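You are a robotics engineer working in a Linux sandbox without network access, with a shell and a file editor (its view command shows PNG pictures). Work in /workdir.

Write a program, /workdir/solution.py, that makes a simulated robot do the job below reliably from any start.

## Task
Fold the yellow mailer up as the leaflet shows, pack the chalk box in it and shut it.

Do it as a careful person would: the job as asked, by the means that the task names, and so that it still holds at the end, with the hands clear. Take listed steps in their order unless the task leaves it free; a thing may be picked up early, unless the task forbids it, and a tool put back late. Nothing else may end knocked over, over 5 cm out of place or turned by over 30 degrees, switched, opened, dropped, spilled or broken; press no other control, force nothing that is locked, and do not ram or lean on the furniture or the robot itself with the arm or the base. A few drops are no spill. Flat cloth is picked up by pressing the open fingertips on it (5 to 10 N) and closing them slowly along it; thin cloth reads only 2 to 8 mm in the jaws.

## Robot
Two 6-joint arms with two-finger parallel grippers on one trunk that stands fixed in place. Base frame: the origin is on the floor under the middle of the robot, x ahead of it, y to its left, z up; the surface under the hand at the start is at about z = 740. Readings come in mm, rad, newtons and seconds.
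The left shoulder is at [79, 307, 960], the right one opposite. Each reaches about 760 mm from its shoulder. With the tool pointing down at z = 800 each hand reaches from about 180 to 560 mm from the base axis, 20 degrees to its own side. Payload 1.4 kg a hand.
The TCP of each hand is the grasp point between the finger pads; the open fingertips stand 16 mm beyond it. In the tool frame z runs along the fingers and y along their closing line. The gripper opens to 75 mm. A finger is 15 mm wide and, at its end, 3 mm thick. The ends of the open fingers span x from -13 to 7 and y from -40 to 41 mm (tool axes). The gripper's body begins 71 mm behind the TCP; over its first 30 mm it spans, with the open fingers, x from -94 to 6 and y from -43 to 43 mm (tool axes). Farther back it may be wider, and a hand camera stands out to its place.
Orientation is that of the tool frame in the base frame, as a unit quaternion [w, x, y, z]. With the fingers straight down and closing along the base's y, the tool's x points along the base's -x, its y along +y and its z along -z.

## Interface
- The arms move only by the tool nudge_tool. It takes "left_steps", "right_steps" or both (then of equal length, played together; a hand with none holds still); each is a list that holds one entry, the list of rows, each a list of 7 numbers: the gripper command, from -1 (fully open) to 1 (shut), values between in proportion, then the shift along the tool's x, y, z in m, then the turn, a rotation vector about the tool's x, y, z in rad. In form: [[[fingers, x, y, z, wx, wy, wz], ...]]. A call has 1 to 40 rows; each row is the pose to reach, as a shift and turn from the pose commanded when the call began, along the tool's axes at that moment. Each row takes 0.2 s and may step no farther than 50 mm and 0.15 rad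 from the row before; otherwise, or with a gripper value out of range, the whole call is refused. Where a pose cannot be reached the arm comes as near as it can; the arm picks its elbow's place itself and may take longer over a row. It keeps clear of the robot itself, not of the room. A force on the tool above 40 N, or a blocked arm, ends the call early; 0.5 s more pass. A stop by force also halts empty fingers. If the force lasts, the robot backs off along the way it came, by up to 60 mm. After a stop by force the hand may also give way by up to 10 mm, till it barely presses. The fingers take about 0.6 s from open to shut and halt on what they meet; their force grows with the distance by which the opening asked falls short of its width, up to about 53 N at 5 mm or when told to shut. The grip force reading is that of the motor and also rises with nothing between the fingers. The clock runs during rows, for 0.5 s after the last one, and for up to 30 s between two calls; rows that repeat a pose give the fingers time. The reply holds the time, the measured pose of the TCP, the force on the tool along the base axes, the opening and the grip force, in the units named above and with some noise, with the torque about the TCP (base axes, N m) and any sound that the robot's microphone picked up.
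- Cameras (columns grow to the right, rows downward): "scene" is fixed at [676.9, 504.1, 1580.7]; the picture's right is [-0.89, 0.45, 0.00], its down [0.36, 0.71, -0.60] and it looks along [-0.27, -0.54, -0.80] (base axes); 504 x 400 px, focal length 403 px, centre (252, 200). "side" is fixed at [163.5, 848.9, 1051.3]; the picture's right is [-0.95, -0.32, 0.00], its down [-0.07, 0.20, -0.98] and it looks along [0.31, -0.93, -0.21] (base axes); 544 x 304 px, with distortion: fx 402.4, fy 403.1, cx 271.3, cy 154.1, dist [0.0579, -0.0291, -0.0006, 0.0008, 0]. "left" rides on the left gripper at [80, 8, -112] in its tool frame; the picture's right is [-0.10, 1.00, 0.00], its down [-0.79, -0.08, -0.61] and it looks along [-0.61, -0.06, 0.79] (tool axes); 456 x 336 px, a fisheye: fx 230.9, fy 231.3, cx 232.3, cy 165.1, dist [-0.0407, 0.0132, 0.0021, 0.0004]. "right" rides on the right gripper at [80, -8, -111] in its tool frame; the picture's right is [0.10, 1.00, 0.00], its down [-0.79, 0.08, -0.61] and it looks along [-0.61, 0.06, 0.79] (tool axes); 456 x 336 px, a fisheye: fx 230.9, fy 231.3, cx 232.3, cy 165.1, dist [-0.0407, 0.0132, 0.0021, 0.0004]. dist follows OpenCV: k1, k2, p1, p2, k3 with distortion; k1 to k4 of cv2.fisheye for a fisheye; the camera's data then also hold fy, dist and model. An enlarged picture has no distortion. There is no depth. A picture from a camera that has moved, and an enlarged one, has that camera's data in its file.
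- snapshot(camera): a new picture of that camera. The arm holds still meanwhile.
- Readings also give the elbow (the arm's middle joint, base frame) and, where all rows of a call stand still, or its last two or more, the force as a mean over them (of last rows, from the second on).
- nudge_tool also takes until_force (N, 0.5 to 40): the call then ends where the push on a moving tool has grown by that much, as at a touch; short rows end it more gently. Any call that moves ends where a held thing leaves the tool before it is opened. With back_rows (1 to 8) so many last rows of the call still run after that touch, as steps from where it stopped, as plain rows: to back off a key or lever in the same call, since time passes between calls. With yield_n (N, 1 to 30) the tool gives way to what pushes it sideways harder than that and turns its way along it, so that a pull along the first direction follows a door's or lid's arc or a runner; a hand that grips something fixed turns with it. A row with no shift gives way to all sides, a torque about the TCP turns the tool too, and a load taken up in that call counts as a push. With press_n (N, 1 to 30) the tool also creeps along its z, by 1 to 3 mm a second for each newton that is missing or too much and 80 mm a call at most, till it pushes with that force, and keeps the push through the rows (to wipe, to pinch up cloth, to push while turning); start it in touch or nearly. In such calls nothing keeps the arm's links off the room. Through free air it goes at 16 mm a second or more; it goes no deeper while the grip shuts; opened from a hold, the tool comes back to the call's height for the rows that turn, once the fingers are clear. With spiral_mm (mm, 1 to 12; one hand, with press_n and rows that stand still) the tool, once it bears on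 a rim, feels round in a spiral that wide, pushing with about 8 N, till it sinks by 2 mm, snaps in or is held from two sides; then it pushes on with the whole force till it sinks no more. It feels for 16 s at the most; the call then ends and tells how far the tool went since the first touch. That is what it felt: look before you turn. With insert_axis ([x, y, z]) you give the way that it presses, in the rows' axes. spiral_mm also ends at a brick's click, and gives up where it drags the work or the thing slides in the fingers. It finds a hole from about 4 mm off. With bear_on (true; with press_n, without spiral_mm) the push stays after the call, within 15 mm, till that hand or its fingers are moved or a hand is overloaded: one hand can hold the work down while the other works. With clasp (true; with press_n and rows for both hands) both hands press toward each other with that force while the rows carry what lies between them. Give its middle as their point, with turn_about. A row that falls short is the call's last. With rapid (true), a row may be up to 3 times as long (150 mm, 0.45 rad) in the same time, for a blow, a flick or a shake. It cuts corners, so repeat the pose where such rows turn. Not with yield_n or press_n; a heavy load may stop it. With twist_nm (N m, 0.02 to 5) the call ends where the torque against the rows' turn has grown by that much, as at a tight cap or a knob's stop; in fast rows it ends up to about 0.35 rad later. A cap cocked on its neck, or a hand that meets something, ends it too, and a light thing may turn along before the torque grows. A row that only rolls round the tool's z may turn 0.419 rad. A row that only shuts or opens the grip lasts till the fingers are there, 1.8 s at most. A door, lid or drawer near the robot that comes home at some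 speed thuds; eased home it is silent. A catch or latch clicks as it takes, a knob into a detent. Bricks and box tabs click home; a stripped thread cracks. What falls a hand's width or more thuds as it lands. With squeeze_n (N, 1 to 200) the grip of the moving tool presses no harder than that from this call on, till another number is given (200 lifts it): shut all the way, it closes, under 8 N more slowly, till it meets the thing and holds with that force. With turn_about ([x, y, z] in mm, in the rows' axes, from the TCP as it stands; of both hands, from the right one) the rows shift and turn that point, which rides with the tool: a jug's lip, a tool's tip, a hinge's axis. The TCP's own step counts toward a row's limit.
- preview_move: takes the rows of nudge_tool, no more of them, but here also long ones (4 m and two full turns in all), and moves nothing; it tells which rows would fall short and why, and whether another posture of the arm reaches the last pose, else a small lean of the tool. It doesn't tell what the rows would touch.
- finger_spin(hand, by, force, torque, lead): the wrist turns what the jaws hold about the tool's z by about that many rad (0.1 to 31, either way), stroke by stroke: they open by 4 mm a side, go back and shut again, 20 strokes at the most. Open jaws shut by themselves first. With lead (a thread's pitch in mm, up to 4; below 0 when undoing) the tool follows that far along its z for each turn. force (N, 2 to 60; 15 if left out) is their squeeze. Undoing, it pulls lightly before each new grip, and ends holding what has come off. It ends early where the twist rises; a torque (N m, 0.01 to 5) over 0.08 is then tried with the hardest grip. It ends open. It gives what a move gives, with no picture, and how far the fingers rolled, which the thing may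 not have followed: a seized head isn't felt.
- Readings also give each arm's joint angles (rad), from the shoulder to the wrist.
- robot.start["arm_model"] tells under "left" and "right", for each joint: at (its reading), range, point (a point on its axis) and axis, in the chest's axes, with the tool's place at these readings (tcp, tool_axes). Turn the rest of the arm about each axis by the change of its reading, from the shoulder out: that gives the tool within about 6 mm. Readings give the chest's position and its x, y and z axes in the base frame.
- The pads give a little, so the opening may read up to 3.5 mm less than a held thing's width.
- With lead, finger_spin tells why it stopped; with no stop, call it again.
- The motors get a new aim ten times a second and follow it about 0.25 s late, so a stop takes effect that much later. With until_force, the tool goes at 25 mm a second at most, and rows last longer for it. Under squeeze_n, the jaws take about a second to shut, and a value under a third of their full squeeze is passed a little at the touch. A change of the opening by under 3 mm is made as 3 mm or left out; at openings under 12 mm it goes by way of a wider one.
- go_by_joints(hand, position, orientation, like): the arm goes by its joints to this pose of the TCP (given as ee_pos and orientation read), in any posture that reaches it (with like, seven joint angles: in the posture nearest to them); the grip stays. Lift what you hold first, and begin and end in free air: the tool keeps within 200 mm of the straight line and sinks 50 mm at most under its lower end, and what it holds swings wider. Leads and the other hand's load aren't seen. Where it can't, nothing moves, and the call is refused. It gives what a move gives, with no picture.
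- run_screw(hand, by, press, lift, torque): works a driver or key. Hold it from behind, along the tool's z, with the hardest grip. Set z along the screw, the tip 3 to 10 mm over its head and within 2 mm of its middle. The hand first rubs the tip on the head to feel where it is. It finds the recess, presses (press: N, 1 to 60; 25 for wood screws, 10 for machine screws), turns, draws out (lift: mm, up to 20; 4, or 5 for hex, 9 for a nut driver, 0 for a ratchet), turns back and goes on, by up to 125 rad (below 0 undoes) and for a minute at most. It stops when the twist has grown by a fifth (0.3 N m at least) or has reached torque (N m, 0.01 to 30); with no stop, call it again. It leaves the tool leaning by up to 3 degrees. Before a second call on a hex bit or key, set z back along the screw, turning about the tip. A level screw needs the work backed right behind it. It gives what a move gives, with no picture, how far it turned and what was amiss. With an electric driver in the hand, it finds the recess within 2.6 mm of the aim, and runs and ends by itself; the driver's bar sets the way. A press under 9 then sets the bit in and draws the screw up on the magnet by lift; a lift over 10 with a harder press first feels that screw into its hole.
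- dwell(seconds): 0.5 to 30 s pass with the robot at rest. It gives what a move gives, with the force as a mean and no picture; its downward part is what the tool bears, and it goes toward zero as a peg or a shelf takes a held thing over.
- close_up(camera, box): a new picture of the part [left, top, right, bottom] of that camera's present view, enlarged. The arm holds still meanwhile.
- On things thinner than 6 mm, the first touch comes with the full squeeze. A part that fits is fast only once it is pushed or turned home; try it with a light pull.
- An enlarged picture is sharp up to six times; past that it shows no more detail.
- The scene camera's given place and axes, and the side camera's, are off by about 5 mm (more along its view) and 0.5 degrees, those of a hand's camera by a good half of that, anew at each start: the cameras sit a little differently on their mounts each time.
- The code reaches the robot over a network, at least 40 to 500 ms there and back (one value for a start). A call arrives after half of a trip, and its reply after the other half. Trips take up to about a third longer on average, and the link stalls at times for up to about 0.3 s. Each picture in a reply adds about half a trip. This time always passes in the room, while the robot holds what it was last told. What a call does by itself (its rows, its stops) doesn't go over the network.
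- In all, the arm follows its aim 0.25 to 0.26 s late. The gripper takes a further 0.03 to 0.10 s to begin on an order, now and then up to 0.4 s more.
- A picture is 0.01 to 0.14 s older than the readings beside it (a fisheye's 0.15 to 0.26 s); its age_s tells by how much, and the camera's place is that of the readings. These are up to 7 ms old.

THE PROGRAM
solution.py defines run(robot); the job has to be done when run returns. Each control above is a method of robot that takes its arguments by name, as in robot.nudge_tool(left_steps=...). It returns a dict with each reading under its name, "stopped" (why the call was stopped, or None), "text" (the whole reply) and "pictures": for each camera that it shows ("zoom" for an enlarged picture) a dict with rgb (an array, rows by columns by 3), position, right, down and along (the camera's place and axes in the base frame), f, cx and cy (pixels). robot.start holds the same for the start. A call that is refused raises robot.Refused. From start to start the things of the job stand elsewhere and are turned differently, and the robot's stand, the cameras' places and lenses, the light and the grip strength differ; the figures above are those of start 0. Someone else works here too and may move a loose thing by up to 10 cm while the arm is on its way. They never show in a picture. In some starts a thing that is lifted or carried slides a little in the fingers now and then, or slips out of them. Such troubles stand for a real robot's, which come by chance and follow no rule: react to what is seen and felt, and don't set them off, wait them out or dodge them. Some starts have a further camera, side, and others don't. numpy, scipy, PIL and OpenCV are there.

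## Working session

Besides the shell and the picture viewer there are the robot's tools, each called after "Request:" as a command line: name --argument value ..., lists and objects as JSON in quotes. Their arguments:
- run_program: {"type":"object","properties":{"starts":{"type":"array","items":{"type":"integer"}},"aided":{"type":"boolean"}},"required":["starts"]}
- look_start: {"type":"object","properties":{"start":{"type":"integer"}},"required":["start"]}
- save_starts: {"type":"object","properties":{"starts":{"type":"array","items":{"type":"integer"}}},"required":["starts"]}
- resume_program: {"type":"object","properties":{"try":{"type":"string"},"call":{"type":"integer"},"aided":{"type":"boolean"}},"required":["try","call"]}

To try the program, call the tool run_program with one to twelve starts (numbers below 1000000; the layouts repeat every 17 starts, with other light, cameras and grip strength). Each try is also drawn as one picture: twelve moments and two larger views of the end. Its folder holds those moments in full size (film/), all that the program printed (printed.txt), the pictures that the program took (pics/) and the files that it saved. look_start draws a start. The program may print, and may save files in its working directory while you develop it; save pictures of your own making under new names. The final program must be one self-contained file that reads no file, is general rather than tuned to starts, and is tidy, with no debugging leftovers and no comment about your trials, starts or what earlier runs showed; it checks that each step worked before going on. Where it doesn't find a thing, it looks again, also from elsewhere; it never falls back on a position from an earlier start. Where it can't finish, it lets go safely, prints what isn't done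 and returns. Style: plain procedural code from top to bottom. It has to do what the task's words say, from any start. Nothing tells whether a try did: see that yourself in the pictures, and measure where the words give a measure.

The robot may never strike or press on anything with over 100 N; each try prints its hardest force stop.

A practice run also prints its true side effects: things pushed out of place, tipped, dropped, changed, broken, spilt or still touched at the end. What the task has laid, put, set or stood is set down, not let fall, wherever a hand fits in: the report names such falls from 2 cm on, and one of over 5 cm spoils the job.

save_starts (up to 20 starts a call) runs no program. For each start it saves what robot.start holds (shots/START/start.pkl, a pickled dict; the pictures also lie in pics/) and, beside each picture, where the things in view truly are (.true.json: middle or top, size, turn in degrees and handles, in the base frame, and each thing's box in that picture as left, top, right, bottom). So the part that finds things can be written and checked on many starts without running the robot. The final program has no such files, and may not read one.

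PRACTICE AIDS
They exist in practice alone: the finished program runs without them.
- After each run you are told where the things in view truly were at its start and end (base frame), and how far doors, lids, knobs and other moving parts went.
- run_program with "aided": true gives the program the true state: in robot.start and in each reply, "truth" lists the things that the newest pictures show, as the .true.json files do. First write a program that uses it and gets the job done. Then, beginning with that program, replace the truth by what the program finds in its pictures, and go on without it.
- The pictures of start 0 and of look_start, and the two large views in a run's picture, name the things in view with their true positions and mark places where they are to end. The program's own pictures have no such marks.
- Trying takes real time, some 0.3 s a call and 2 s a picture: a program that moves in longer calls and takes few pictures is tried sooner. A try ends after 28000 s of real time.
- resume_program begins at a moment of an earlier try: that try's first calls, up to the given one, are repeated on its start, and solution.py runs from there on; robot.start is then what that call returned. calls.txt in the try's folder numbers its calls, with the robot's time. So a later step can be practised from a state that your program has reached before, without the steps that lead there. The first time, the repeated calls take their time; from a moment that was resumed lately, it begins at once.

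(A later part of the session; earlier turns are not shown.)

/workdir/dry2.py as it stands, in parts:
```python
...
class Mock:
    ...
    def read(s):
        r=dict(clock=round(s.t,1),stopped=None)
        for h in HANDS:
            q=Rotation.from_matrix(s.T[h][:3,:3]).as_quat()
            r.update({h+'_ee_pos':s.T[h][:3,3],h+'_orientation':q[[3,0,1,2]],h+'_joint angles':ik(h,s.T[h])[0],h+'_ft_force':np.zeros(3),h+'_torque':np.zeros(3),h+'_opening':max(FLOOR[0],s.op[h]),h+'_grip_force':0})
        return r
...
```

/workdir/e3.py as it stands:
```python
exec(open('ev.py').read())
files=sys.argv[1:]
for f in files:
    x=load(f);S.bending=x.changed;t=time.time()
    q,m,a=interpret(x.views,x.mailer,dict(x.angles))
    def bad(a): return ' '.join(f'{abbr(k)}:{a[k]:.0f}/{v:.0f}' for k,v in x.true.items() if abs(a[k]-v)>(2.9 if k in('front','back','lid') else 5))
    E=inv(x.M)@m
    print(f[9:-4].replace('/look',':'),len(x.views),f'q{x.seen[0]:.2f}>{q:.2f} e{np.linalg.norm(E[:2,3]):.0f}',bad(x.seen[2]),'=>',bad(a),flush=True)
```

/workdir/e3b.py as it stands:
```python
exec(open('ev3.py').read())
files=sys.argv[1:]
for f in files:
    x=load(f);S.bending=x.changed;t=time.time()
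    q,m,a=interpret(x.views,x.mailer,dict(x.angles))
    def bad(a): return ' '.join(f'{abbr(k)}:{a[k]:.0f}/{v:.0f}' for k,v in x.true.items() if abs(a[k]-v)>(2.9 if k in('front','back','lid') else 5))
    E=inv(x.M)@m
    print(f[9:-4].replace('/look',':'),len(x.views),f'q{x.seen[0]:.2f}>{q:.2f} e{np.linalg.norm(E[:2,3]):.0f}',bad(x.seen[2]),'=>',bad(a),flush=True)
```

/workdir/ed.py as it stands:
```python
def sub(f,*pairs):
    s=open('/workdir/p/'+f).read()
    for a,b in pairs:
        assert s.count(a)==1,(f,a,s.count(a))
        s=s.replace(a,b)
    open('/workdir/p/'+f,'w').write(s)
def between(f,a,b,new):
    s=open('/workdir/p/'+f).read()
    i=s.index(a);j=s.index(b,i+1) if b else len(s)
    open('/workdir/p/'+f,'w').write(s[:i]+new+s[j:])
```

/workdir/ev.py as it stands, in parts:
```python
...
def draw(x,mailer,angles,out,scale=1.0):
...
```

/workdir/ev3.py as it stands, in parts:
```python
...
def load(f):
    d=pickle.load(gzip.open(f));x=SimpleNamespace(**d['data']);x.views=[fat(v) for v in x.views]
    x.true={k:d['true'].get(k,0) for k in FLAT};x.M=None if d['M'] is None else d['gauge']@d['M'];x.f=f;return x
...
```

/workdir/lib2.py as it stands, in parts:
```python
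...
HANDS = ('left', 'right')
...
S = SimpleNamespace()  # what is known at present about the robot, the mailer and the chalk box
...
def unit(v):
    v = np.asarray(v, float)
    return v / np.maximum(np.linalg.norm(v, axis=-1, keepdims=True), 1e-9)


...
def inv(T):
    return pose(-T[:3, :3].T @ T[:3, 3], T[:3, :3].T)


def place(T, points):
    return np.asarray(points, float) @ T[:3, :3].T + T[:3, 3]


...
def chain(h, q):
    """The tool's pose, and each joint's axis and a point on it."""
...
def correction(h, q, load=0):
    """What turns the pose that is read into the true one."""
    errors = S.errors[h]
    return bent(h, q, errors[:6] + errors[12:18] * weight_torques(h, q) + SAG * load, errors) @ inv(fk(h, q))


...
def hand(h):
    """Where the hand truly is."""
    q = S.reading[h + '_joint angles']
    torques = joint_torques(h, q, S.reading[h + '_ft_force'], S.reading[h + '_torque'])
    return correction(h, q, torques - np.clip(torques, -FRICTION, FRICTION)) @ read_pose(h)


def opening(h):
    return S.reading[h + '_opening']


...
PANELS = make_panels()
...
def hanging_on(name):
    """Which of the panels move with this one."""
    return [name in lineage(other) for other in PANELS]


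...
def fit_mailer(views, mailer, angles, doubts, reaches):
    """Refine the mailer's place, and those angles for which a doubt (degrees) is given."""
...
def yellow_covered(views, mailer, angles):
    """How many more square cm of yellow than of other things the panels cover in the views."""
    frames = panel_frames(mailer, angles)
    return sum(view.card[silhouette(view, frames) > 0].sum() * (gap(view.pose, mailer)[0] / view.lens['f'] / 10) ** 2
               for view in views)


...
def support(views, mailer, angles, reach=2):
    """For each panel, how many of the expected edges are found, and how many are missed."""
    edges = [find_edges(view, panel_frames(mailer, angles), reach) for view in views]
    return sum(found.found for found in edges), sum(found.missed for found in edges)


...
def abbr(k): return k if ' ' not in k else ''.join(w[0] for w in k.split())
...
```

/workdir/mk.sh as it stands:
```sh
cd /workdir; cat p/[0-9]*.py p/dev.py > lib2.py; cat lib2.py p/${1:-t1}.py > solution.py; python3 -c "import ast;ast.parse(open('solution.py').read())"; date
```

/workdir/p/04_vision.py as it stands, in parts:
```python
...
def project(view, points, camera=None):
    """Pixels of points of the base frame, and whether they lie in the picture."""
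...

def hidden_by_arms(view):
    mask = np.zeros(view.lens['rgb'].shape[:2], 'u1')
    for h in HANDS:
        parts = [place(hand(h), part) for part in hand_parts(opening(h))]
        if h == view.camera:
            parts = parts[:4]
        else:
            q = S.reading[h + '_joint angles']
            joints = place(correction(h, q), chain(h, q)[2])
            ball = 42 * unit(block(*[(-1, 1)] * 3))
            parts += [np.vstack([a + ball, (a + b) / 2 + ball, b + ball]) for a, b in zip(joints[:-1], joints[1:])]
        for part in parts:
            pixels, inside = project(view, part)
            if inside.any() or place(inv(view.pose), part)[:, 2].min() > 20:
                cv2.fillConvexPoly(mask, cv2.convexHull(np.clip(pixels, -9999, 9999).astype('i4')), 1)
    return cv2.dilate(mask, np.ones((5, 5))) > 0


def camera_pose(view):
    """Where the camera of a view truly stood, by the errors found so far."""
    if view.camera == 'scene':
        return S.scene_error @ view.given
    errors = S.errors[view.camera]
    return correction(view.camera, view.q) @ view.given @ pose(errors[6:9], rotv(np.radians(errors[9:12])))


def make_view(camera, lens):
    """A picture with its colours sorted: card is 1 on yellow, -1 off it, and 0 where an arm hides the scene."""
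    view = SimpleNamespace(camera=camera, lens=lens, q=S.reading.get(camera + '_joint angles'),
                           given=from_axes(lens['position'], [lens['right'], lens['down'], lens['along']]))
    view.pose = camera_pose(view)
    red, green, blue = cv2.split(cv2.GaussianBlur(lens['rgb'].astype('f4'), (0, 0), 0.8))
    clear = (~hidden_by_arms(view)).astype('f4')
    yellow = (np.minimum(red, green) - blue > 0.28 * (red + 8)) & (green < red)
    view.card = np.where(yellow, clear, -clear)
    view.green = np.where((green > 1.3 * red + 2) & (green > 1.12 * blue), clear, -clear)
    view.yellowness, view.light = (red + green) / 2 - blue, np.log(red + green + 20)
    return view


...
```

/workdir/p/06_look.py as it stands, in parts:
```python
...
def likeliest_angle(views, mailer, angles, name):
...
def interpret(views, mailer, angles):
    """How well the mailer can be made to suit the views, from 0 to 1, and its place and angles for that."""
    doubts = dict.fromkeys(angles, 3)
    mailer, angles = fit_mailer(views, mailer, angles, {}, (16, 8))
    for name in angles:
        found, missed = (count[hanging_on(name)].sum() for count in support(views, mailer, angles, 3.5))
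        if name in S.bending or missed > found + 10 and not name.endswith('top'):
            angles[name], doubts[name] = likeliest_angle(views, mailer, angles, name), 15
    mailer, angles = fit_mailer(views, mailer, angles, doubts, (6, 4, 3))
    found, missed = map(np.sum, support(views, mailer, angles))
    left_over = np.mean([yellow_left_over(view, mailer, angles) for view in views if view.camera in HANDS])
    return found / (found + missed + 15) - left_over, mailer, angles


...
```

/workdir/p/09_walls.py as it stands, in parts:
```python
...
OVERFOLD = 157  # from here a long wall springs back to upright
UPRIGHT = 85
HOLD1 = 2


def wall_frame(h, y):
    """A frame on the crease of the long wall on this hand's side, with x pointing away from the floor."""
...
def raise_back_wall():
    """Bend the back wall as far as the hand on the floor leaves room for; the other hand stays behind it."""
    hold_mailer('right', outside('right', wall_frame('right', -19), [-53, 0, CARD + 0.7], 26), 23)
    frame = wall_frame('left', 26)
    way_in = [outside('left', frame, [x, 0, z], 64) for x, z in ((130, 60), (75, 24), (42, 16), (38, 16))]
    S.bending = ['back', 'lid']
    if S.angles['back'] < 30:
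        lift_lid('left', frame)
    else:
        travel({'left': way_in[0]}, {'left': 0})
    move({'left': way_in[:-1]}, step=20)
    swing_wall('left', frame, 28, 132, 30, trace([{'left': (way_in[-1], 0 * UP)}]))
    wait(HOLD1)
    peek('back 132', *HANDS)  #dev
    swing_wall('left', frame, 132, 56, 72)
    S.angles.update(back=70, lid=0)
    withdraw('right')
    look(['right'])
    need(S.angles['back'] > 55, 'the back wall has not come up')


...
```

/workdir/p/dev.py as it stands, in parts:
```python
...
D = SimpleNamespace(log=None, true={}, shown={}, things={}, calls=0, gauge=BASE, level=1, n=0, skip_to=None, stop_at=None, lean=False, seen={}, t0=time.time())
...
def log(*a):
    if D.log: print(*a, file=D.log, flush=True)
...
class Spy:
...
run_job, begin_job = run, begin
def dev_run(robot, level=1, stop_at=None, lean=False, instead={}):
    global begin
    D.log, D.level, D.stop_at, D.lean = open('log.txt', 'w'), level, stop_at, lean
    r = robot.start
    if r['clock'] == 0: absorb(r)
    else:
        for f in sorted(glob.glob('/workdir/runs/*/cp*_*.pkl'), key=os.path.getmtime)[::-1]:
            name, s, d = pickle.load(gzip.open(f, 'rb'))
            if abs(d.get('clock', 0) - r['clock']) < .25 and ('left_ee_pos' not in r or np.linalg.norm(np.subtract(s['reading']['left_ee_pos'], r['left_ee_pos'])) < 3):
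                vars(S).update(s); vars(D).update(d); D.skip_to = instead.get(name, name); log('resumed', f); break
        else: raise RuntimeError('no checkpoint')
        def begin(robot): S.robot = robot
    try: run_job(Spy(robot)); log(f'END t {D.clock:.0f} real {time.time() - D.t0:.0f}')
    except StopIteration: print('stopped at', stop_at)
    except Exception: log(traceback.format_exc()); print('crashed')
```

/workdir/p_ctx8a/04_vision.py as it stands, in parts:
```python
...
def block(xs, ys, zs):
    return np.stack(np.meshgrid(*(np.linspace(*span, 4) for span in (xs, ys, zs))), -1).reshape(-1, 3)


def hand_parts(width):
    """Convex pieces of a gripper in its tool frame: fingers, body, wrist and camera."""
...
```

```bash
cd /workdir; python3 - <<'E'
from ed import *
between('dev.py',"        for f in sorted(glob","        def begin(robot)","""        name, s, d = pickle.load(gzip.open(glob.glob(f'/workdir/runs/{cp}*.pkl')[0], 'rb'))
        vars(S).update(s); vars(D).update(d); D.skip_to = instead or name; log('resumed', name, d['clock'], r['clock'], r.get('left_ee_pos'), s['reading']['left_ee_pos'])
""")
sub('dev.py',("instead={}):","cp=None, instead=None):"))
E
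cat > p/t1.py <<'E'
def run(robot): dev_run(robot, 1, 'fold_ears left', True, '062_start4/cp0218')
E
sh mk.sh; sed -n '216,219p' runs/062_start4/calls.txt; grep -v "=> $" e3.txt | cut -c1-150 | head -70; wc -l e3.txt
```

```text
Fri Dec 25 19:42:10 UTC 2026
216 496.4 s snapshot
217 496.6 s snapshot
218 496.8 s close_up
219 506.8 s nudge_tool
start1:015 3 q0.82>0.80 e2 flap:24/18 => flap:24/18
start1:016 3 q0.87>0.84 e2 flap:24/18 => flap:24/18
start1:017 3 q0.90>0.88 e1 lid:-3/0 => lid:-3/0
start11:002 3 q0.96>0.02 e43  => lid:-11/0 lfe:6/0 lbe:15/0 lw:-6/0 ro:-13/-0 ri:98/0 rw:72/0
start11:006 3 q0.97>0.97 e0 front:-3/0 => front:-3/0
start11:014 2 q0.94>0.94 e1 front:92/88 => front:92/88
start11:026 3 q0.90>0.90 e1 lbe:84/90 => lbe:84/90
start11:027 2 q0.87>0.87 e2 lbe:83/90 => lbe:83/90
start11:028 3 q0.87>0.87 e0 lfe:84/90 lbe:83/90 => lfe:84/90 lbe:83/90
start11:029 3 q0.88>0.87 e1 lbe:82/90 => lbe:82/90
start11:030 3 q0.88>0.87 e2 lbe:84/90 => lbe:84/90
start11:031 3 q0.88>0.87 e1 lbe:82/90 => lbe:82/90
start11:032 3 q0.86>0.85 e1 lbe:83/90 => lbe:83/90
start20:026 2 q0.82>0.78 e1 lid:33/3 flap:17/45 lw:33/0 => back:86/82 flap:39/45 lw:-9/0
start20:031 2 q0.86>0.86 e1 lid:4/0 => lid:4/0
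start20:040 3 q0.86>0.84 e1 lbe:84/90 => lbe:84/90
start20:041 3 q0.84>0.82 e1 lbe:84/90 => lbe:84/90
start20:042 3 q0.89>0.89 e0 lbe:84/90 => lbe:84/90
start20:043 3 q0.90>0.90 e0 lbe:84/90 => lbe:84/90
start20:044 3 q0.89>0.89 e1 lbe:84/90 => lbe:84/90
start20:045 3 q0.91>0.91 e0 lbe:84/90 => lbe:84/90
start20:046 3 q0.90>0.90 e0 lbe:84/90 => lbe:84/90
start20:047 3 q0.91>0.91 e1 lbe:84/90 => lbe:84/90
start20:048 3 q0.90>0.90 e1 lbe:84/90 => lbe:84/90
start4:013 2 q0.89>0.89 e1 li:44/22 => li:44/22
start4:014 3 q0.87>0.87 e2 li:45/22 => li:45/22
start4:015 3 q0.90>0.90 e1 li:45/22 => li:45/22
start4:016 2 q0.86>0.86 e2 li:45/22 => li:45/22
start4:017 3 q0.90>0.89 e2 li:44/22 => li:44/22
start4:018 3 q0.91>0.91 e2 li:44/22 => li:44/22
start4:019 3 q0.90>0.90 e2 li:44/22 => li:44/22
start6:009 3 q0.93>0.88 e1 li:72/23 => lo:28/0 li:29/23
start6:010 3 q0.93>0.93 e1 li:72/23 => li:72/23
start6:011 3 q0.93>0.93 e1 li:72/23 => li:72/23
start6:012 3 q0.94>0.94 e0 li:72/23 => li:72/23
start6:013 2 q0.85>0.85 e2 li:72/23 => li:72/23
start6:014 3 q0.91>0.91 e0 li:72/23 => li:72/23
start6:015 2 q0.89>0.89 e1 li:72/23 => li:72/23
start6:016 3 q0.86>0.85 e2 li:72/23 => lid:-3/0 lbe:36/-11 li:72/23
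start7:004 3 q0.85>0.84 e1  => lfe:-54/0
start7:005 3 q0.85>0.84 e1  => lfe:-53/0
start7:006 3 q0.86>0.84 e1  => lfe:-41/0
start7:007 3 q0.86>0.85 e0  => lfe:-55/0
start7:016 2 q0.84>0.84 e1 li:56/27 => li:56/27
161 e3.txt
```

Request:
resume_program --try "062_start4" --call 218 --aided true

```text
start 4: the program ran to its end; ended at 614 s after 69 calls; force stops 0; side effects: none; picture: runs/064_start4/film.png
truly, at the start (base frame, mm): yellow mailer middle [339.0, 160.0, 741.0], turned -64.0 degrees; chalk box middle [338.0, -98.0, 752.0], turned 33.0 degrees; yellow mailer inside top [342.0, 162.0, 742.0], turned -64.0 degrees; yellow mailer left outer wall middle [286.0, 270.0, 741.0], turned to 0.0 degrees (shut 90.0, open 0.0); yellow mailer left wall top middle [273.0, 295.0, 741.0], turned to 0.0 degrees (shut 90.0, open 0.0); yellow mailer right front ear middle [317.0, 19.0, 741.0], turned to -0.0 degrees (shut 90.0, open 0.0); yellow mailer left inner wall middle [261.0, 320.0, 741.0], turned to 0.0 degrees (shut 90.0, open 0.0); yellow mailer left front ear middle [215.0, 231.0, 741.0], turned to -0.0 degrees (shut 90.0, open 0.0); yellow mailer left back ear middle [360.0, 301.0, 741.0], turned to 0.0 degrees (shut 90.0, open 0.0); yellow mailer right inner wall middle [416.0, -1.0, 741.0], turned to 0.0 degrees (shut 90.0, open 0.0); yellow mailer right wall top middle [404.0, 24.0, 741.0], turned to 0.0 degrees (shut 90.0, open 0.0); yellow mailer right outer wall middle [392.0, 50.0, 741.0], turned to 0.0 degrees (shut 90.0, open 0.0); yellow mailer front wall middle [265.0, 124.0, 741.0], turned to 0.0 degrees (shut 90.0, open 0.0); yellow mailer back wall middle [413.0, 195.0, 741.0], turned to -0.0 degrees (shut 90.0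, open 0.0); yellow mailer left lid wing middle [441.0, 328.0, 741.0], turned to 0.0 degrees (shut 90.0, open 0.0); yellow mailer lid middle [485.0, 230.0, 741.0], turned to -0.0 degrees (shut 90.0, open 0.0)
truly, at the end (base frame, mm): yellow mailer middle [358.0, 35.0, 741.0], turned -3.0 degrees; chalk box middle [557.0, -175.0, 752.0], turned 91.0 degrees; yellow mailer inside top [358.0, 39.0, 742.0], turned -3.0 degrees; yellow mailer tuck flap middle [361.0, 88.0, 925.0], turned to 17.3 degrees (shut 90.0, open 0.0); yellow mailer left lid wing middle [255.0, 99.0, 850.0], turned to 0.4 degrees (shut 90.0, open 0.0); yellow mailer lid middle [361.0, 93.0, 848.0], turned to 0.2 degrees (shut 90.0, open 0.0); yellow mailer right lid wing middle [468.0, 87.0, 850.0], turned to 0.2 degrees (shut 90.0, open 0.0); yellow mailer left back ear middle [244.0, 101.0, 765.0], turned to -7.3 degrees (shut 90.0, open 0.0); yellow mailer left front ear middle [237.0, -20.0, 765.0], turned to -13.3 degrees (shut 90.0, open 0.0); yellow mailer front wall middle [355.0, -22.0, 767.0], turned to 89.4 degrees (shut 90.0, open 0.0); yellow mailer back wall middle [361.0, 91.0, 767.0], turned to 88.5 degrees (shut 90.0, open 0.0); yellow mailer left outer wall middle [236.0, 42.0, 741.0], turned to 0.1 degrees (shut 90.0, open 0.0); yellow mailer left inner wall middle [182.0, 45.0, 750.0], turned to 22.3 degrees (shut 90.0, open 0.0); yellow mailer left wall top middle [208.0, 43.0, 741.0], turned to -0.8 degrees (shut 90.0, open 0.0); yellow mailer right front ear middle [471.0, -34.0, 765.0], turned to -13.3 degrees (shut 90.0, open 0.0); yellow mailer right back ear middle [479.0, 87.0, 765.0], turned to -7.3 degrees (shut 90.0, open 0.0)
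truly, parts that move: yellow mailer left outer wall turns from 90 (shut) to 0 (open) degrees: 0 at the start, 0 to 0.1 on the way, 0.1 at the end; yellow mailer left wall top turns from 90 (shut) to 0 (open) degrees: 0 at the start, -0.8 to 0 on the way, -0.8 at the end; yellow mailer right front ear turns from 90 (shut) to 0 (open) degrees: -0 at the start, -13.4 to -0 on the way, -13.3 at the end; yellow mailer left inner wall turns from 90 (shut) to 0 (open) degrees: 0 at the start, 0 to 22.3 on the way, 22.3 at the end; yellow mailer left front ear turns from 90 (shut) to 0 (open) degrees: -0 at the start, -13.4 to -0 on the way, -13.3 at the end; yellow mailer left back ear turns from 90 (shut) to 0 (open) degrees: 0 at the start, -19.1 to 0.3 on the way, -7.3 at the end; yellow mailer right inner wall turns from 90 (shut) to 0 (open) degrees: 0 at the start, 0 to 22.8 on the way, 22.8 at the end; yellow mailer right wall top turns from 90 (shut) to 0 (open) degrees: 0 at the start, 0 to 0.1 on the way, 0.1 at the end
stopped at fold_ears left
```

```bash
cd /workdir; cat runs/064*/log.txt | cut -c1-170
```

```text
resumed fold_back_wall 496.3 496.8 [289.2, 229.4, 933.6] [288.9, 229.5, 933.6]
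== fold_back_wall call 218 t 496 real 0
508 hold | R[-3 -16 -2] F[3 -2 23]
511 look13 q0.89 M[362 40] 87 err[-0.3 0.5] 0.2 lt:2/-1
526 lifted | L[38 26 179] F[1 -1 1] | R[-3 -14 -2] F[3 1 23] | back=85 flap=23 lid=10
544 back 132 | L[35 26 29] F[5 1 3] | R[-3 -15 -2] F[3 -1 21] | back=123 flap=20 lid=-10
556 look14 q0.88 M[360 41] 87 err[1.5 2.1] 0.0 lt:2/-1 lid:-3/0 | back=63 lid=-0
572 hold | R[-70 22 9] F[0 0 18] op22.8
572 fenced | L[83 23 29] F[0 0 0] | R[-70 22 9] F[0 0 18] op22.8
599 back held | L[11 18 18] F[1 0 8] | R[-70 22 8] F[-1 0 17] op22.8 | back=148 flap=18 front=103 lbe=-18 lid=-3 rbe=-18
614 look15 q0.89 M[358 33] 86 err[0.8 1.3] -0.2 lt:2/-1 li:47/22 flap:21/17 | back=88 front=89 lbe=-7 lid=0 rbe=-7
== fold_ears left call 287 t 614 real 259
```

```bash
cd /workdir; sed -i 's/^HOLD1 = 2$//; s/wait(HOLD1)/wait(12)/' p/09_walls.py; python3 - <<'E'
import re
s=open('/workdir/p/09_walls.py').read().replace("UPRIGHT = 85\n\n\n\n","UPRIGHT = 85\n\n\n");open('/workdir/p/09_walls.py','w').write(s)
E
tail -n +150 e3.txt | grep -v "=> $" | cut -c1-120; cat > lk2.py <<'E'
exec(open('ev.py').read())
rows=[]
for f in sys.argv[1:]:
    x=load(f);M=fit_mailer(x.views,x.M,x.true,{},(4,3))[0];draw(x,M,x.true,'/tmp/b.png',1.0);rows.append(cv2.imread('/tmp/b.png')[:300])
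    fo,mi=support(x.views,M,x.true,3.5);print(' '.join(f'{abbr(k)}:{a:.0f}/{b:.0f}' for k,a,b in zip(PANELS,fo,mi) if b>4))
W=max(r.shape[1] for r in rows);cv2.imwrite('/tmp/a.png',np.vstack([np.pad(r,((0,0),(0,W-r.shape[1]),(0,0))) for r in rows]))
E
python3 lk2.py runs/062_start6/look009.pkl runs/062_start7/look004.pkl
```

```text
start7:005 3 q0.85>0.84 e1  => lfe:-53/0
start7:006 3 q0.86>0.84 e1  => lfe:-41/0
start7:007 3 q0.86>0.85 e0  => lfe:-55/0
start7:016 2 q0.84>0.84 e1 li:56/27 => li:56/27
start7:017 3 q0.89>0.89 e2 li:56/27 => li:56/27
start7:018 3 q0.90>0.90 e2 li:52/27 => li:52/27
start9:010 3 q0.93>0.93 e1 li:52/23 => li:52/23
start9:011 2 q0.85>0.85 e0 li:52/23 => li:52/23
start9:012 3 q0.90>0.90 e1 li:52/23 => li:52/23
start9:013 2 q0.89>0.89 e1 li:52/23 => li:52/23
start9:014 3 q0.91>0.88 e2 li:53/25 => li:53/25
start9:015 3 q0.90>0.87 e2 li:53/25 => li:53/25
start9:016 2 q0.86>0.82 e1 li:53/25 => li:53/25
start9:017 3 q0.89>0.91 e1 lbe:-13/0 li:53/20 => li:53/20
start9:018 3 q0.88>0.87 e2 lbe:-12/0 li:54/20 => lbe:-12/0 li:54/20
start9:019 3 q0.89>0.87 e1 lid:-3/0 lbe:-10/0 li:61/20 => lid:-3/0 lbe:-10/0 li:61/20
li:3/33
lfe:4/18 lbe:34/11 li:82/32
```

View /tmp/a.png

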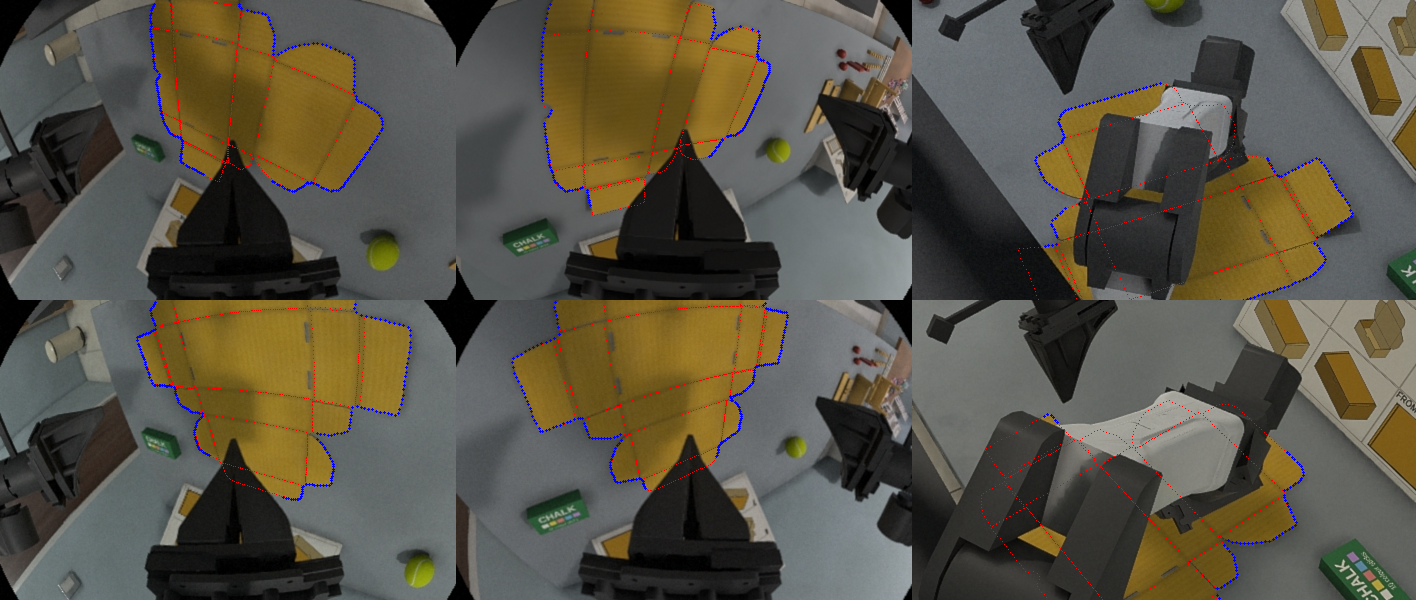

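```bash
cd /workdir; python3 - <<'E'
from ed import *
between('04_vision.py','def hidden_by_arms','def camera_pose','''def hidden_by_robot(view):
    parts = [] if view.camera in HANDS else [block((-60, 186), (-425, 425), (810, 872))]
    for h in HANDS:
        gripper = [place(hand(h), part) for part in hand_parts(opening(h))]
        parts += gripper[:4]
        if h != view.camera:
            q = S.reading[h + '_joint angles']
            joints = place(correction(h, q), chain(h, q)[2])
            ball = 42 * unit(block(*[(-1, 1)] * 3))
            parts += gripper[4:] + [np.vstack([a + ball, (a + b) / 2 + ball, b + ball]) for a, b in zip(joints, joints[1:])]
    mask = np.zeros(view.lens['rgb'].shape[:2], 'u1')
    for part in parts:
        pixels, inside = project(view, part)
        if inside.any() or place(inv(view.pose), part)[:, 2].min() > 20:
            cv2.fillConvexPoly(mask, cv2.convexHull(np.clip(pixels, -9999, 9999).astype('i4')), 1)
    return cv2.dilate(mask, np.ones((5, 5))) > 0


''')
sub('04_vision.py',("~hidden_by_arms(view)","~hidden_by_robot(view)"),("where an arm hides the scene","where the robot hides the scene"))
between('06_look.py',"    doubts = dict.fromkeys(angles, 3)","    mailer, angles = fit_mailer(views, mailer, angles, doubts","""    def evidence(name, angles):
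        return [count[hanging_on(name)].sum() for count in support(views, mailer, angles, 3.5)]

    doubts = dict.fromkeys(angles, 3)
    mailer, angles = fit_mailer(views, mailer, angles, {}, (16, 8))
    for name in angles:
        found, missed = evidence(name, angles)
        if name in S.bending or missed > found + 10 and not name.endswith('top'):
            trial = {**angles, name: likeliest_angle(views, mailer, angles, name)}
            if name in S.bending or evidence(name, trial)[0] > 1.5 * found + 20:
                angles, doubts[name] = trial, 15
""")
s=open('ev.py').read()
s=s.replace("    yellow = (np","""    if v.camera=='scene':
        m=np.zeros(clear.shape,'u1');cv2.fillConvexPoly(m,cv2.convexHull(np.clip(project(v,block((-60,186),(-425,425),(810,872)))[0],-9999,9999).astype('i4')),1);clear*=1-m
    yellow = (np""");open('ev.py','w').write(s)
E
sh mk.sh; python3 e3.py runs/062_start6/look0{09,16}.pkl runs/062_start7/look004.pkl runs/062_start4/look013.pkl; grep -H -E "SETBACK|LEAN" runs/062*/log.txt | grep -v "back wall is not\|stayed shut" | cut -c10-150; grep -B7 -A4 "force on the tool" runs/062_start20/log.txt | cut -c1-150 | grep -v "^   chalk"; grep -B3 -m1 "force on the tool" runs/062_start2/log.txt | cut -c1-150
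```

```text
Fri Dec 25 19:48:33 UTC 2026
start6:009 3 q0.93>0.93 e1 li:72/23 => 
start6:016 3 q0.86>0.86 e2 li:72/23 => lid:-3/0 lbe:36/-11 li:72/23
start7:004 3 q0.85>0.85 e1  => 
start4:013 2 q0.89>0.94 e1 li:44/22 => 
start1/log.txt:304 SETBACK the edge of the right inner panel has not come up | L[12 85 159] F[1 0 0] | R[6 -83 158] F[-1 1 -1]
start11/log.txt:153 SETBACK the chalk box is not in the fingers | L[-146 174 226] F[0 0 1] | R[180 -34 8] F[2 2 10]
start11/log.txt:LEAN ['lid', 'flap'] False
start11/log.txt:LEAN ['lid', 'flap'] False
start11/log.txt:LEAN ['lid', 'flap'] False
start12/log.txt:385 SETBACK the edge of the front panel has not come up | L[159 77 161] F[0 -1 0] | R[-9 67 162] F[0 1 0]
start14/log.txt:134 SETBACK the right hand cannot reach its place | L[-144 11 224] F[0 0 0] | R[298 -415 65] F[-5 -1 0] op65.7
start14/log.txt:491 SETBACK the edge of the front panel has not come up | L[151 77 158] F[0 -1 0] | R[-14 64 161] F[0 0 0]
start2/log.txt:278 SETBACK the edge of the right inner panel has not come up | L[12 81 160] F[1 0 1] | R[9 -86 159] F[1 1 1]
start2/log.txt:318 SETBACK the edge of the right inner panel has not come up | L[13 82 159] F[0 0 0] | R[9 -86 157] F[1 1 0]
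start20/log.txt:99 SETBACK the arm was stopped: stopped in row 5 (right hand): the force on the tool passed its limit at 40 N (the readings a
start20/log.txt:283 SETBACK the edge of the left inner panel has not come up | L[17 80 158] F[-1 0 0] | R[-2 -85 159] F[5 1 1]
start20/log.txt:LEAN ['lid', 'flap', 'left wing'] False
start22/log.txt:394 SETBACK the edge of the front panel has not come up | L[154 76 156] F[-1 0 0] | R[-14 68 158] F[0 1 1]
start22/log.txt:LEAN ['left back ear'] False
start6/log.txt:263 SETBACK the edge of the left inner panel has not come up | L[16 84 156] F[2 -1 0] | R[-3 -83 160] F[1 -1 1]
start6/log.txt:LEAN ['lid', 'flap'] False
start6/log.txt:LEAN ['flap'] False
start6/log.txt:LEAN ['flap'] False
start7/log.txt:274 SETBACK the edge of the left inner panel has not come up | L[15 80 157] F[1 -1 0] | R[0 -85 159] F[-1 0 0]
start7/log.txt:451 SETBACK the edge of the front panel has not come up | L[153 83 161] F[0 -1 0] | R[-15 66 166] F[-1 -1 1]
start7/log.txt:LEAN ['lid', 'flap'] False
== get_bearings call 0 t 0 real 1
0 blank score 2.26
58 survey 14 misfits [2 4 3 4 1 2 2 2 2 4 5 4 3 2]
86 scene True [-0.2 -6.5 -5. ]
86 gauge [1.3 1.5] 0.1
== set_chalk_aside call 25 t 86 real 292
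96 over chalk [-0.5 -0.4] | R[164 -270 63] F[-1 0 2] op75.1
STOP stopped in row 5 (right hand): the force on the tool passed its limit at 40 N (the readings are from after the
99 SETBACK the arm was stopped: stopped in row 5 (right hand): the force on the tool passed its limit at 40 N (the readings are from after the stop); 
108 look2 q0.96 M[248 78] -1 err[-0.3 0. ] -0.1 
135 over chalk [-0.3 -0.8] | R[163 -270 61] F[0 1 0] op74.5
456 nip shut | L[-19 -2 1] F[-1 0 26] op66.6
459 nip roll | L[-16 -1 12] F[-4 -1 26] op65.1 | front=26
460 nip roll | L[-7 3 14] F[-6 2 25] op54.4 | front=15
STOP stopped (left hand): the force on the tool passed its limit at 40 N (the readings are from after the stop); th
```

```bash
cd /workdir; cat > p/t1.py <<'E'
def run(robot): dev_run(robot, 1, None, True, '062_start7/cp0587', 'crease_flap')
E
sh mk.sh; cp lib2.py lib3.py; sed 's/lib2.py/lib3.py/' ev.py > ev3.py; ls runs/062_start{2,8,12,14,22}/look0*.pkl runs/061_start{0,16}/look02*.pkl > files.txt; nohup nice python3 e3b.py $(cat files.txt) > e3.txt 2>&1 &
```

```text
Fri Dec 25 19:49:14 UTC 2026
```

Request:
resume_program --try "062_start7" --call 587 --aided true

```text
start 7: the program ran to its end; ended at 1667 s after 165 calls; force stops 0; side effects: none; picture: runs/065_start7/film.png
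truly, at the start (base frame, mm): yellow mailer middle [344.0, 147.0, 741.0], turned -75.0 degrees; chalk box middle [578.0, -76.0, 752.0], turned -13.0 degrees; yellow mailer inside top [347.0, 148.0, 742.0], turned -75.0 degrees; yellow mailer left outer wall middle [312.0, 265.0, 741.0], turned to 0.0 degrees (shut 90.0, open 0.0); yellow mailer left wall top middle [305.0, 292.0, 741.0], turned to 0.0 degrees (shut 90.0, open 0.0); yellow mailer left front ear middle [236.0, 240.0, 741.0], turned to -0.0 degrees (shut 90.0, open 0.0); yellow mailer left inner wall middle [298.0, 319.0, 741.0], turned to 0.0 degrees (shut 90.0, open 0.0); yellow mailer left back ear middle [391.0, 281.0, 741.0], turned to 0.0 degrees (shut 90.0, open 0.0); yellow mailer front wall middle [265.0, 126.0, 741.0], turned to 0.0 degrees (shut 90.0, open 0.0); yellow mailer back wall middle [423.0, 168.0, 741.0], turned to -0.0 degrees (shut 90.0, open 0.0); yellow mailer left lid wing middle [476.0, 293.0, 741.0], turned to 0.0 degrees (shut 90.0, open 0.0); yellow mailer lid middle [501.0, 189.0, 741.0], turned to -0.0 degrees (shut 90.0, open 0.0); yellow mailer right outer wall middle [375.0, 29.0, 741.0], turned to 0.0 degrees (shut 90.0, open 0.0); yellow mailer right front ear middle [296.0, 12.0, 741.0], turned to -0.0 degrees (shut 90.0, open 0.0); yellow mailer right back ear middle [452.0, 54.0, 741.0], turned to 0.0 degrees (shut 90.0, open 0.0); yellow mailer right wall top middle [382.0, 2.0, 741.0], turned to 0.0 degrees (shut 90.0, open 0.0)
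truly, at the end (base frame, mm): yellow mailer middle [358.0, 6.0, 741.0], turned -87.0 degrees; chalk box middle [360.0, -10.0, 754.0], turned 90.0 degrees; yellow mailer inside top [362.0, 6.0, 742.0], turned -87.0 degrees; yellow mailer left lid wing middle [351.0, 91.0, 809.0], turned to 95.2 degrees (shut 90.0, open 0.0); yellow mailer left wall top middle [354.0, 99.0, 793.0], turned to 89.2 degrees (shut 90.0, open 0.0); yellow mailer right lid wing middle [359.0, -80.0, 809.0], turned to 94.9 degrees (shut 90.0, open 0.0); yellow mailer right wall top middle [362.0, -88.0, 793.0], turned to 89.8 degrees (shut 90.0, open 0.0); yellow mailer left front ear middle [323.0, 98.0, 765.0], turned to 89.5 degrees (shut 90.0, open 0.0); yellow mailer left outer wall middle [354.0, 101.0, 767.0], turned to 89.5 degrees (shut 90.0, open 0.0); yellow mailer left inner wall middle [354.0, 96.0, 768.0], turned to 90.0 degrees (shut 90.0, open 0.0); yellow mailer right front ear middle [331.0, -89.0, 765.0], turned to 89.5 degrees (shut 90.0, open 0.0); yellow mailer right outer wall middle [362.0, -90.0, 767.0], turned to 89.5 degrees (shut 90.0, open 0.0); yellow mailer left back ear middle [385.0, 100.0, 765.0], turned to 89.5 degrees (shut 90.0, open 0.0); yellow mailer right inner wall middle [362.0, -85.0, 768.0], turned to 89.4 degrees (shut 90.0, open 0.0); yellow mailer right back ear middle [393.0, -87.0, 765.0], turned to 89.5 degrees (shut 90.0, open 0.0); yellow mailer tuck flap middle [300.0, 3.0, 845.0], turned to 56.8 degrees (shut 90.0, open 0.0)
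truly, parts that move: yellow mailer left outer wall turns from 90 (shut) to 0 (open) degrees: 0 at the start, -0.2 to 90.5 on the way, 89.5 at the end; yellow mailer left wall top turns from 90 (shut) to 0 (open) degrees: 0 at the start, -0.6 to 100.7 on the way, 89.2 at the end; yellow mailer left front ear turns from 90 (shut) to 0 (open) degrees: -0 at the start, -58.4 to 149.7 on the way, 89.5 at the end; yellow mailer left inner wall turns from 90 (shut) to 0 (open) degrees: 0 at the start, 0 to 105.3 on the way, 90 at the end; yellow mailer left back ear turns from 90 (shut) to 0 (open) degrees: 0 at the start, -19.2 to 146.6 on the way, 89.5 at the end; yellow mailer front wall turns from 90 (shut) to 0 (open) degrees: 0 at the start, -0.2 to 156.3 on the way, 90.8 at the end; yellow mailer back wall turns from 90 (shut) to 0 (open) degrees: -0 at the start, -0.2 to 148.6 on the way, 91.4 at the end; yellow mailer left lid wing turns from 90 (shut) to 0 (open) degrees: 0 at the start, 0 to 172.1 on the way, 95.2 at the end
The job is not done: the lid has not stayed shut
```

```bash
cd /workdir; cat runs/065*/log.txt | cut -c1-170 | grep -v "chalk now" | head -40
```

```text
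resumed flatten_wings 1250.1 1250.7 [316.3, 103.4, 1000.8] [316.3, 103.2, 1000.8]
== crease_flap call 587 t 1250 real 1956
1269 flap | R[53 3 163] F[0 1 10] op1.1 | flap=97
1281 look34 q0.85 M[405 6] 1 err[-1.1 1.3] 0.1 lw:65/61 rbe:86/90 flap:100/54 | flap=54
LEAN ['flap'] False
== flatten_wings call 601 t 1281 real 2025
1308 flat | L[57 57 109] F[0 1 1] op4.9 | R[58 -57 110] F[-1 -1 1] op4.4 | lw=172 rw=172
1317 look35 q0.88 M[411 10] 0 err[-1.6 0.9] 0.2 | lw=95 rw=95
== lower_lid call 612 t 1317 real 2093
1352 lowered | R[-28 -3 82] F[1 0 2] | back=92 lid=74
1361 look36 q0.80 M[412 11] 1 err[-1.3 1.4] 0.5 | lid=44
== tuck_flap call 623 t 1361 real 2174
1390 guided | L[63 -1 42] F[4 -1 0] | R[-25 -8 60] F[2 2 2] op51.7 | flap=106 lid=77
1408 pressed | L[64 0 44] F[-2 0 0] | R[-25 -5 54] F[0 -2 18] op71.1 | back=89 flap=97 front=84 lid=82
   mailer now [376.    8.6] -1
1429 look37 q0.92 M[394 6] -1 err[-0.5 -0.2] -0.3 front:91/88 flap:83/97 | front=88 lid=77
LEAN ['flap'] False
1429 SETBACK the lid has not stayed shut | L[-52 87 176] F[0 0 0] | R[-49 -80 174] F[-2 0 0]
1441 look38 q0.92 M[393 6] -1 err[-0.9 0.2] -0.1 
1465 guided | L[62 0 43] F[-5 0 2] | R[-30 -10 59] F[0 2 2] op51.9 | back=92 flap=81 front=91 lid=83
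1482 pressed | L[63 0 42] F[1 0 0] | R[-32 -10 48] F[-1 -1 16] op72.0 | flap=54 lid=87
1503 look39 q0.87 M[394 8] 2 err[-0.4 0.2] 0.1 | flap=58 lid=55
1503 SETBACK the lid has not stayed shut | L[-66 85 174] F[2 0 0] | R[-73 -83 174] F[1 0 0]
1514 look40 q0.86 M[393 9] 2 err[-1.3 1. ] 0.4 
1537 guided | L[63 0 42] F[4 0 -1] | R[-25 -7 58] F[-4 -1 7] op51.7 | back=90 flap=105 lid=78
1554 pressed | L[64 0 44] F[-1 0 0] | R[-23 -3 54] F[2 -1 18] op71.2 | flap=97 front=84 lid=83
   mailer now [357.    1.6] -1
1575 look41 q0.91 M[374 -1] -1 err[-0.7 0.1] 0.1 flap:101/96 | front=88 lid=79
1575 SETBACK the lid has not stayed shut | L[-50 92 175] F[1 -1 0] | R[-49 -74 174] F[0 0 0]
1588 look42 q0.92 M[374 -1] -1 err[-1. -0.2] 0.2 flap:101/96
1611 guided | L[64 0 45] F[2 0 0] | R[-29 -10 60] F[2 4 0] op52.1 | flap=74 front=91 lid=84
1628 pressed | L[63 1 43] F[0 0 0] | R[-34 -12 47] F[-2 -2 16] op72.4 | back=92 flap=52 lid=87
1649 look43 q0.88 M[376 3] 2 err[-0.5 0.1] -0.0 | flap=57 lid=55
1649 SETBACK the lid has not stayed shut | L[-68 81 175] F[1 0 0] | R[-74 -84 175] F[1 1 0]
1660 look44 q0.85 M[375 4] 3 err[-0.9 0.8] 0.4 
END t 1667 real 2756
```

```bash
cd /workdir; grep -v "=> $" e3.txt | awk '{print}' | sed 's/ e[0-9]* .*=>/ =>/' | cut -c1-90 | head -50; cat > lk3.py <<'E'
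exec(open('ev.py').read())
x=load(sys.argv[1]);name=sys.argv[2];M=fit_mailer(x.views,x.M,x.true,{},(4,3))[0];draw(x,M,x.true,'/tmp/a.png',1.0)
for a in range(*map(int,sys.argv[3:6])):
    A={**x.true,name:a};fo,mi=map(np.sum,support(x.views,M,A,3.5));print(a,round(fo),round(mi),round(yellow_covered(x.views,M,A)),end=' | ')
print(x.seen[2]['lid'],x.angles['lid'],x.true['lid'])
E
python3 lk3.py runs/065_start7/look034.pkl flap 36 112 6
```

```text
start0:029 3 q0.91>-0.25 => li:26/87
start16:029 3 q0.88>0.85 => li:95/88
start12:016 3 q0.89>0.88 => back:71/68 lid:-5/-0 flap:22/16
start12:017 3 q0.90>0.90 => back:72/68 lid:-5/-0
start12:018 2 q0.90>0.91 => back:71/68 lid:-4/-0
start12:019 3 q0.89>0.88 => lid:-4/0
start12:020 3 q0.90>0.90 => lid:-4/0
start12:022 3 q0.89>0.89 => lid:-3/0
start12:023 3 q0.92>0.91 => lid:-4/0
start12:024 3 q0.93>0.94 => lid:-3/0
start12:026 3 q0.92>0.91 => li:27/18
start12:027 3 q0.93>0.93 => li:27/18
start14:018 3 q0.93>0.78 => back:71/68 lid:-2/0 lbe:16/0
start14:019 3 q0.92>0.92 => back:72/68 lid:-5/0
start14:021 3 q0.92>0.84 => back:75/70 lid:-6/0
start14:022 3 q0.93>0.93 => lid:-3/0
start14:023 3 q0.94>0.94 => back:71/68 lid:-3/0
start14:025 3 q0.90>0.72 => back:73/70
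start14:026 3 q0.92>0.92 => lid:-3/0
start14:027 2 q0.85>0.84 => lid:-3/0
start14:029 3 q0.88>0.87 => lid:-4/0 flap:24/17 lw:6/0 ri:17/22
start2:015 2 q0.93>0.93 => front:18/15
start2:017 2 q0.93>0.94 => front:91/87
start2:025 3 q0.91>0.90 => lid:-2/1 flap:24/17
start22:006 3 q0.95>0.95 => front:-3/0
start22:013 3 q0.94>0.94 => flap:25/20
start22:014 2 q0.93>0.91 => lid:-3/0 flap:27/20
start22:016 2 q0.93>0.93 => front:91/88
start22:017 3 q0.87>0.87 => lbe:14/0
start22:021 3 q0.92>0.91 => flap:24/17
start22:025 3 q0.91>0.91 => lid:-3/0
start22:028 3 q0.90>0.90 => lid:-3/0 flap:25/17
start8:014 3 q0.92>0.93 => lid:-2/0
start8:015 3 q0.93>0.92 => lw:12/0
start8:016 2 q0.93>0.92 => lw:11/0
start8:017 3 q0.93>0.92 => lid:-3/0 lw:10/0
start8:018 3 q0.93>0.91 => back:73/70 lid:-4/0 lw:9/0
start8:019 3 q0.88>0.91 => back:71/68 lid:-3/0 lw:6/0
start8:020 2 q0.92>0.92 => back:70/67 lid:-3/0
start8:024 3 q0.92>0.91 => lid:-2/1 flap:23/17
start8:025 3 q0.94>0.92 => lid:-3/1 flap:25/17
36 728 141 590 | 42 730 140 599 | 48 734 91 609 | 54 752 74 618 | 60 725 87 616 | 66 747 105 615 | 72 744 102 616 | 78 744 99 616 | 84 754 90 617 | 90 760 84 618 | 96 783 84 618 | 102 781 87 619 | 108 783 85 619 | -1.9112031104646414 -2.6270466184045427 -1.1
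```

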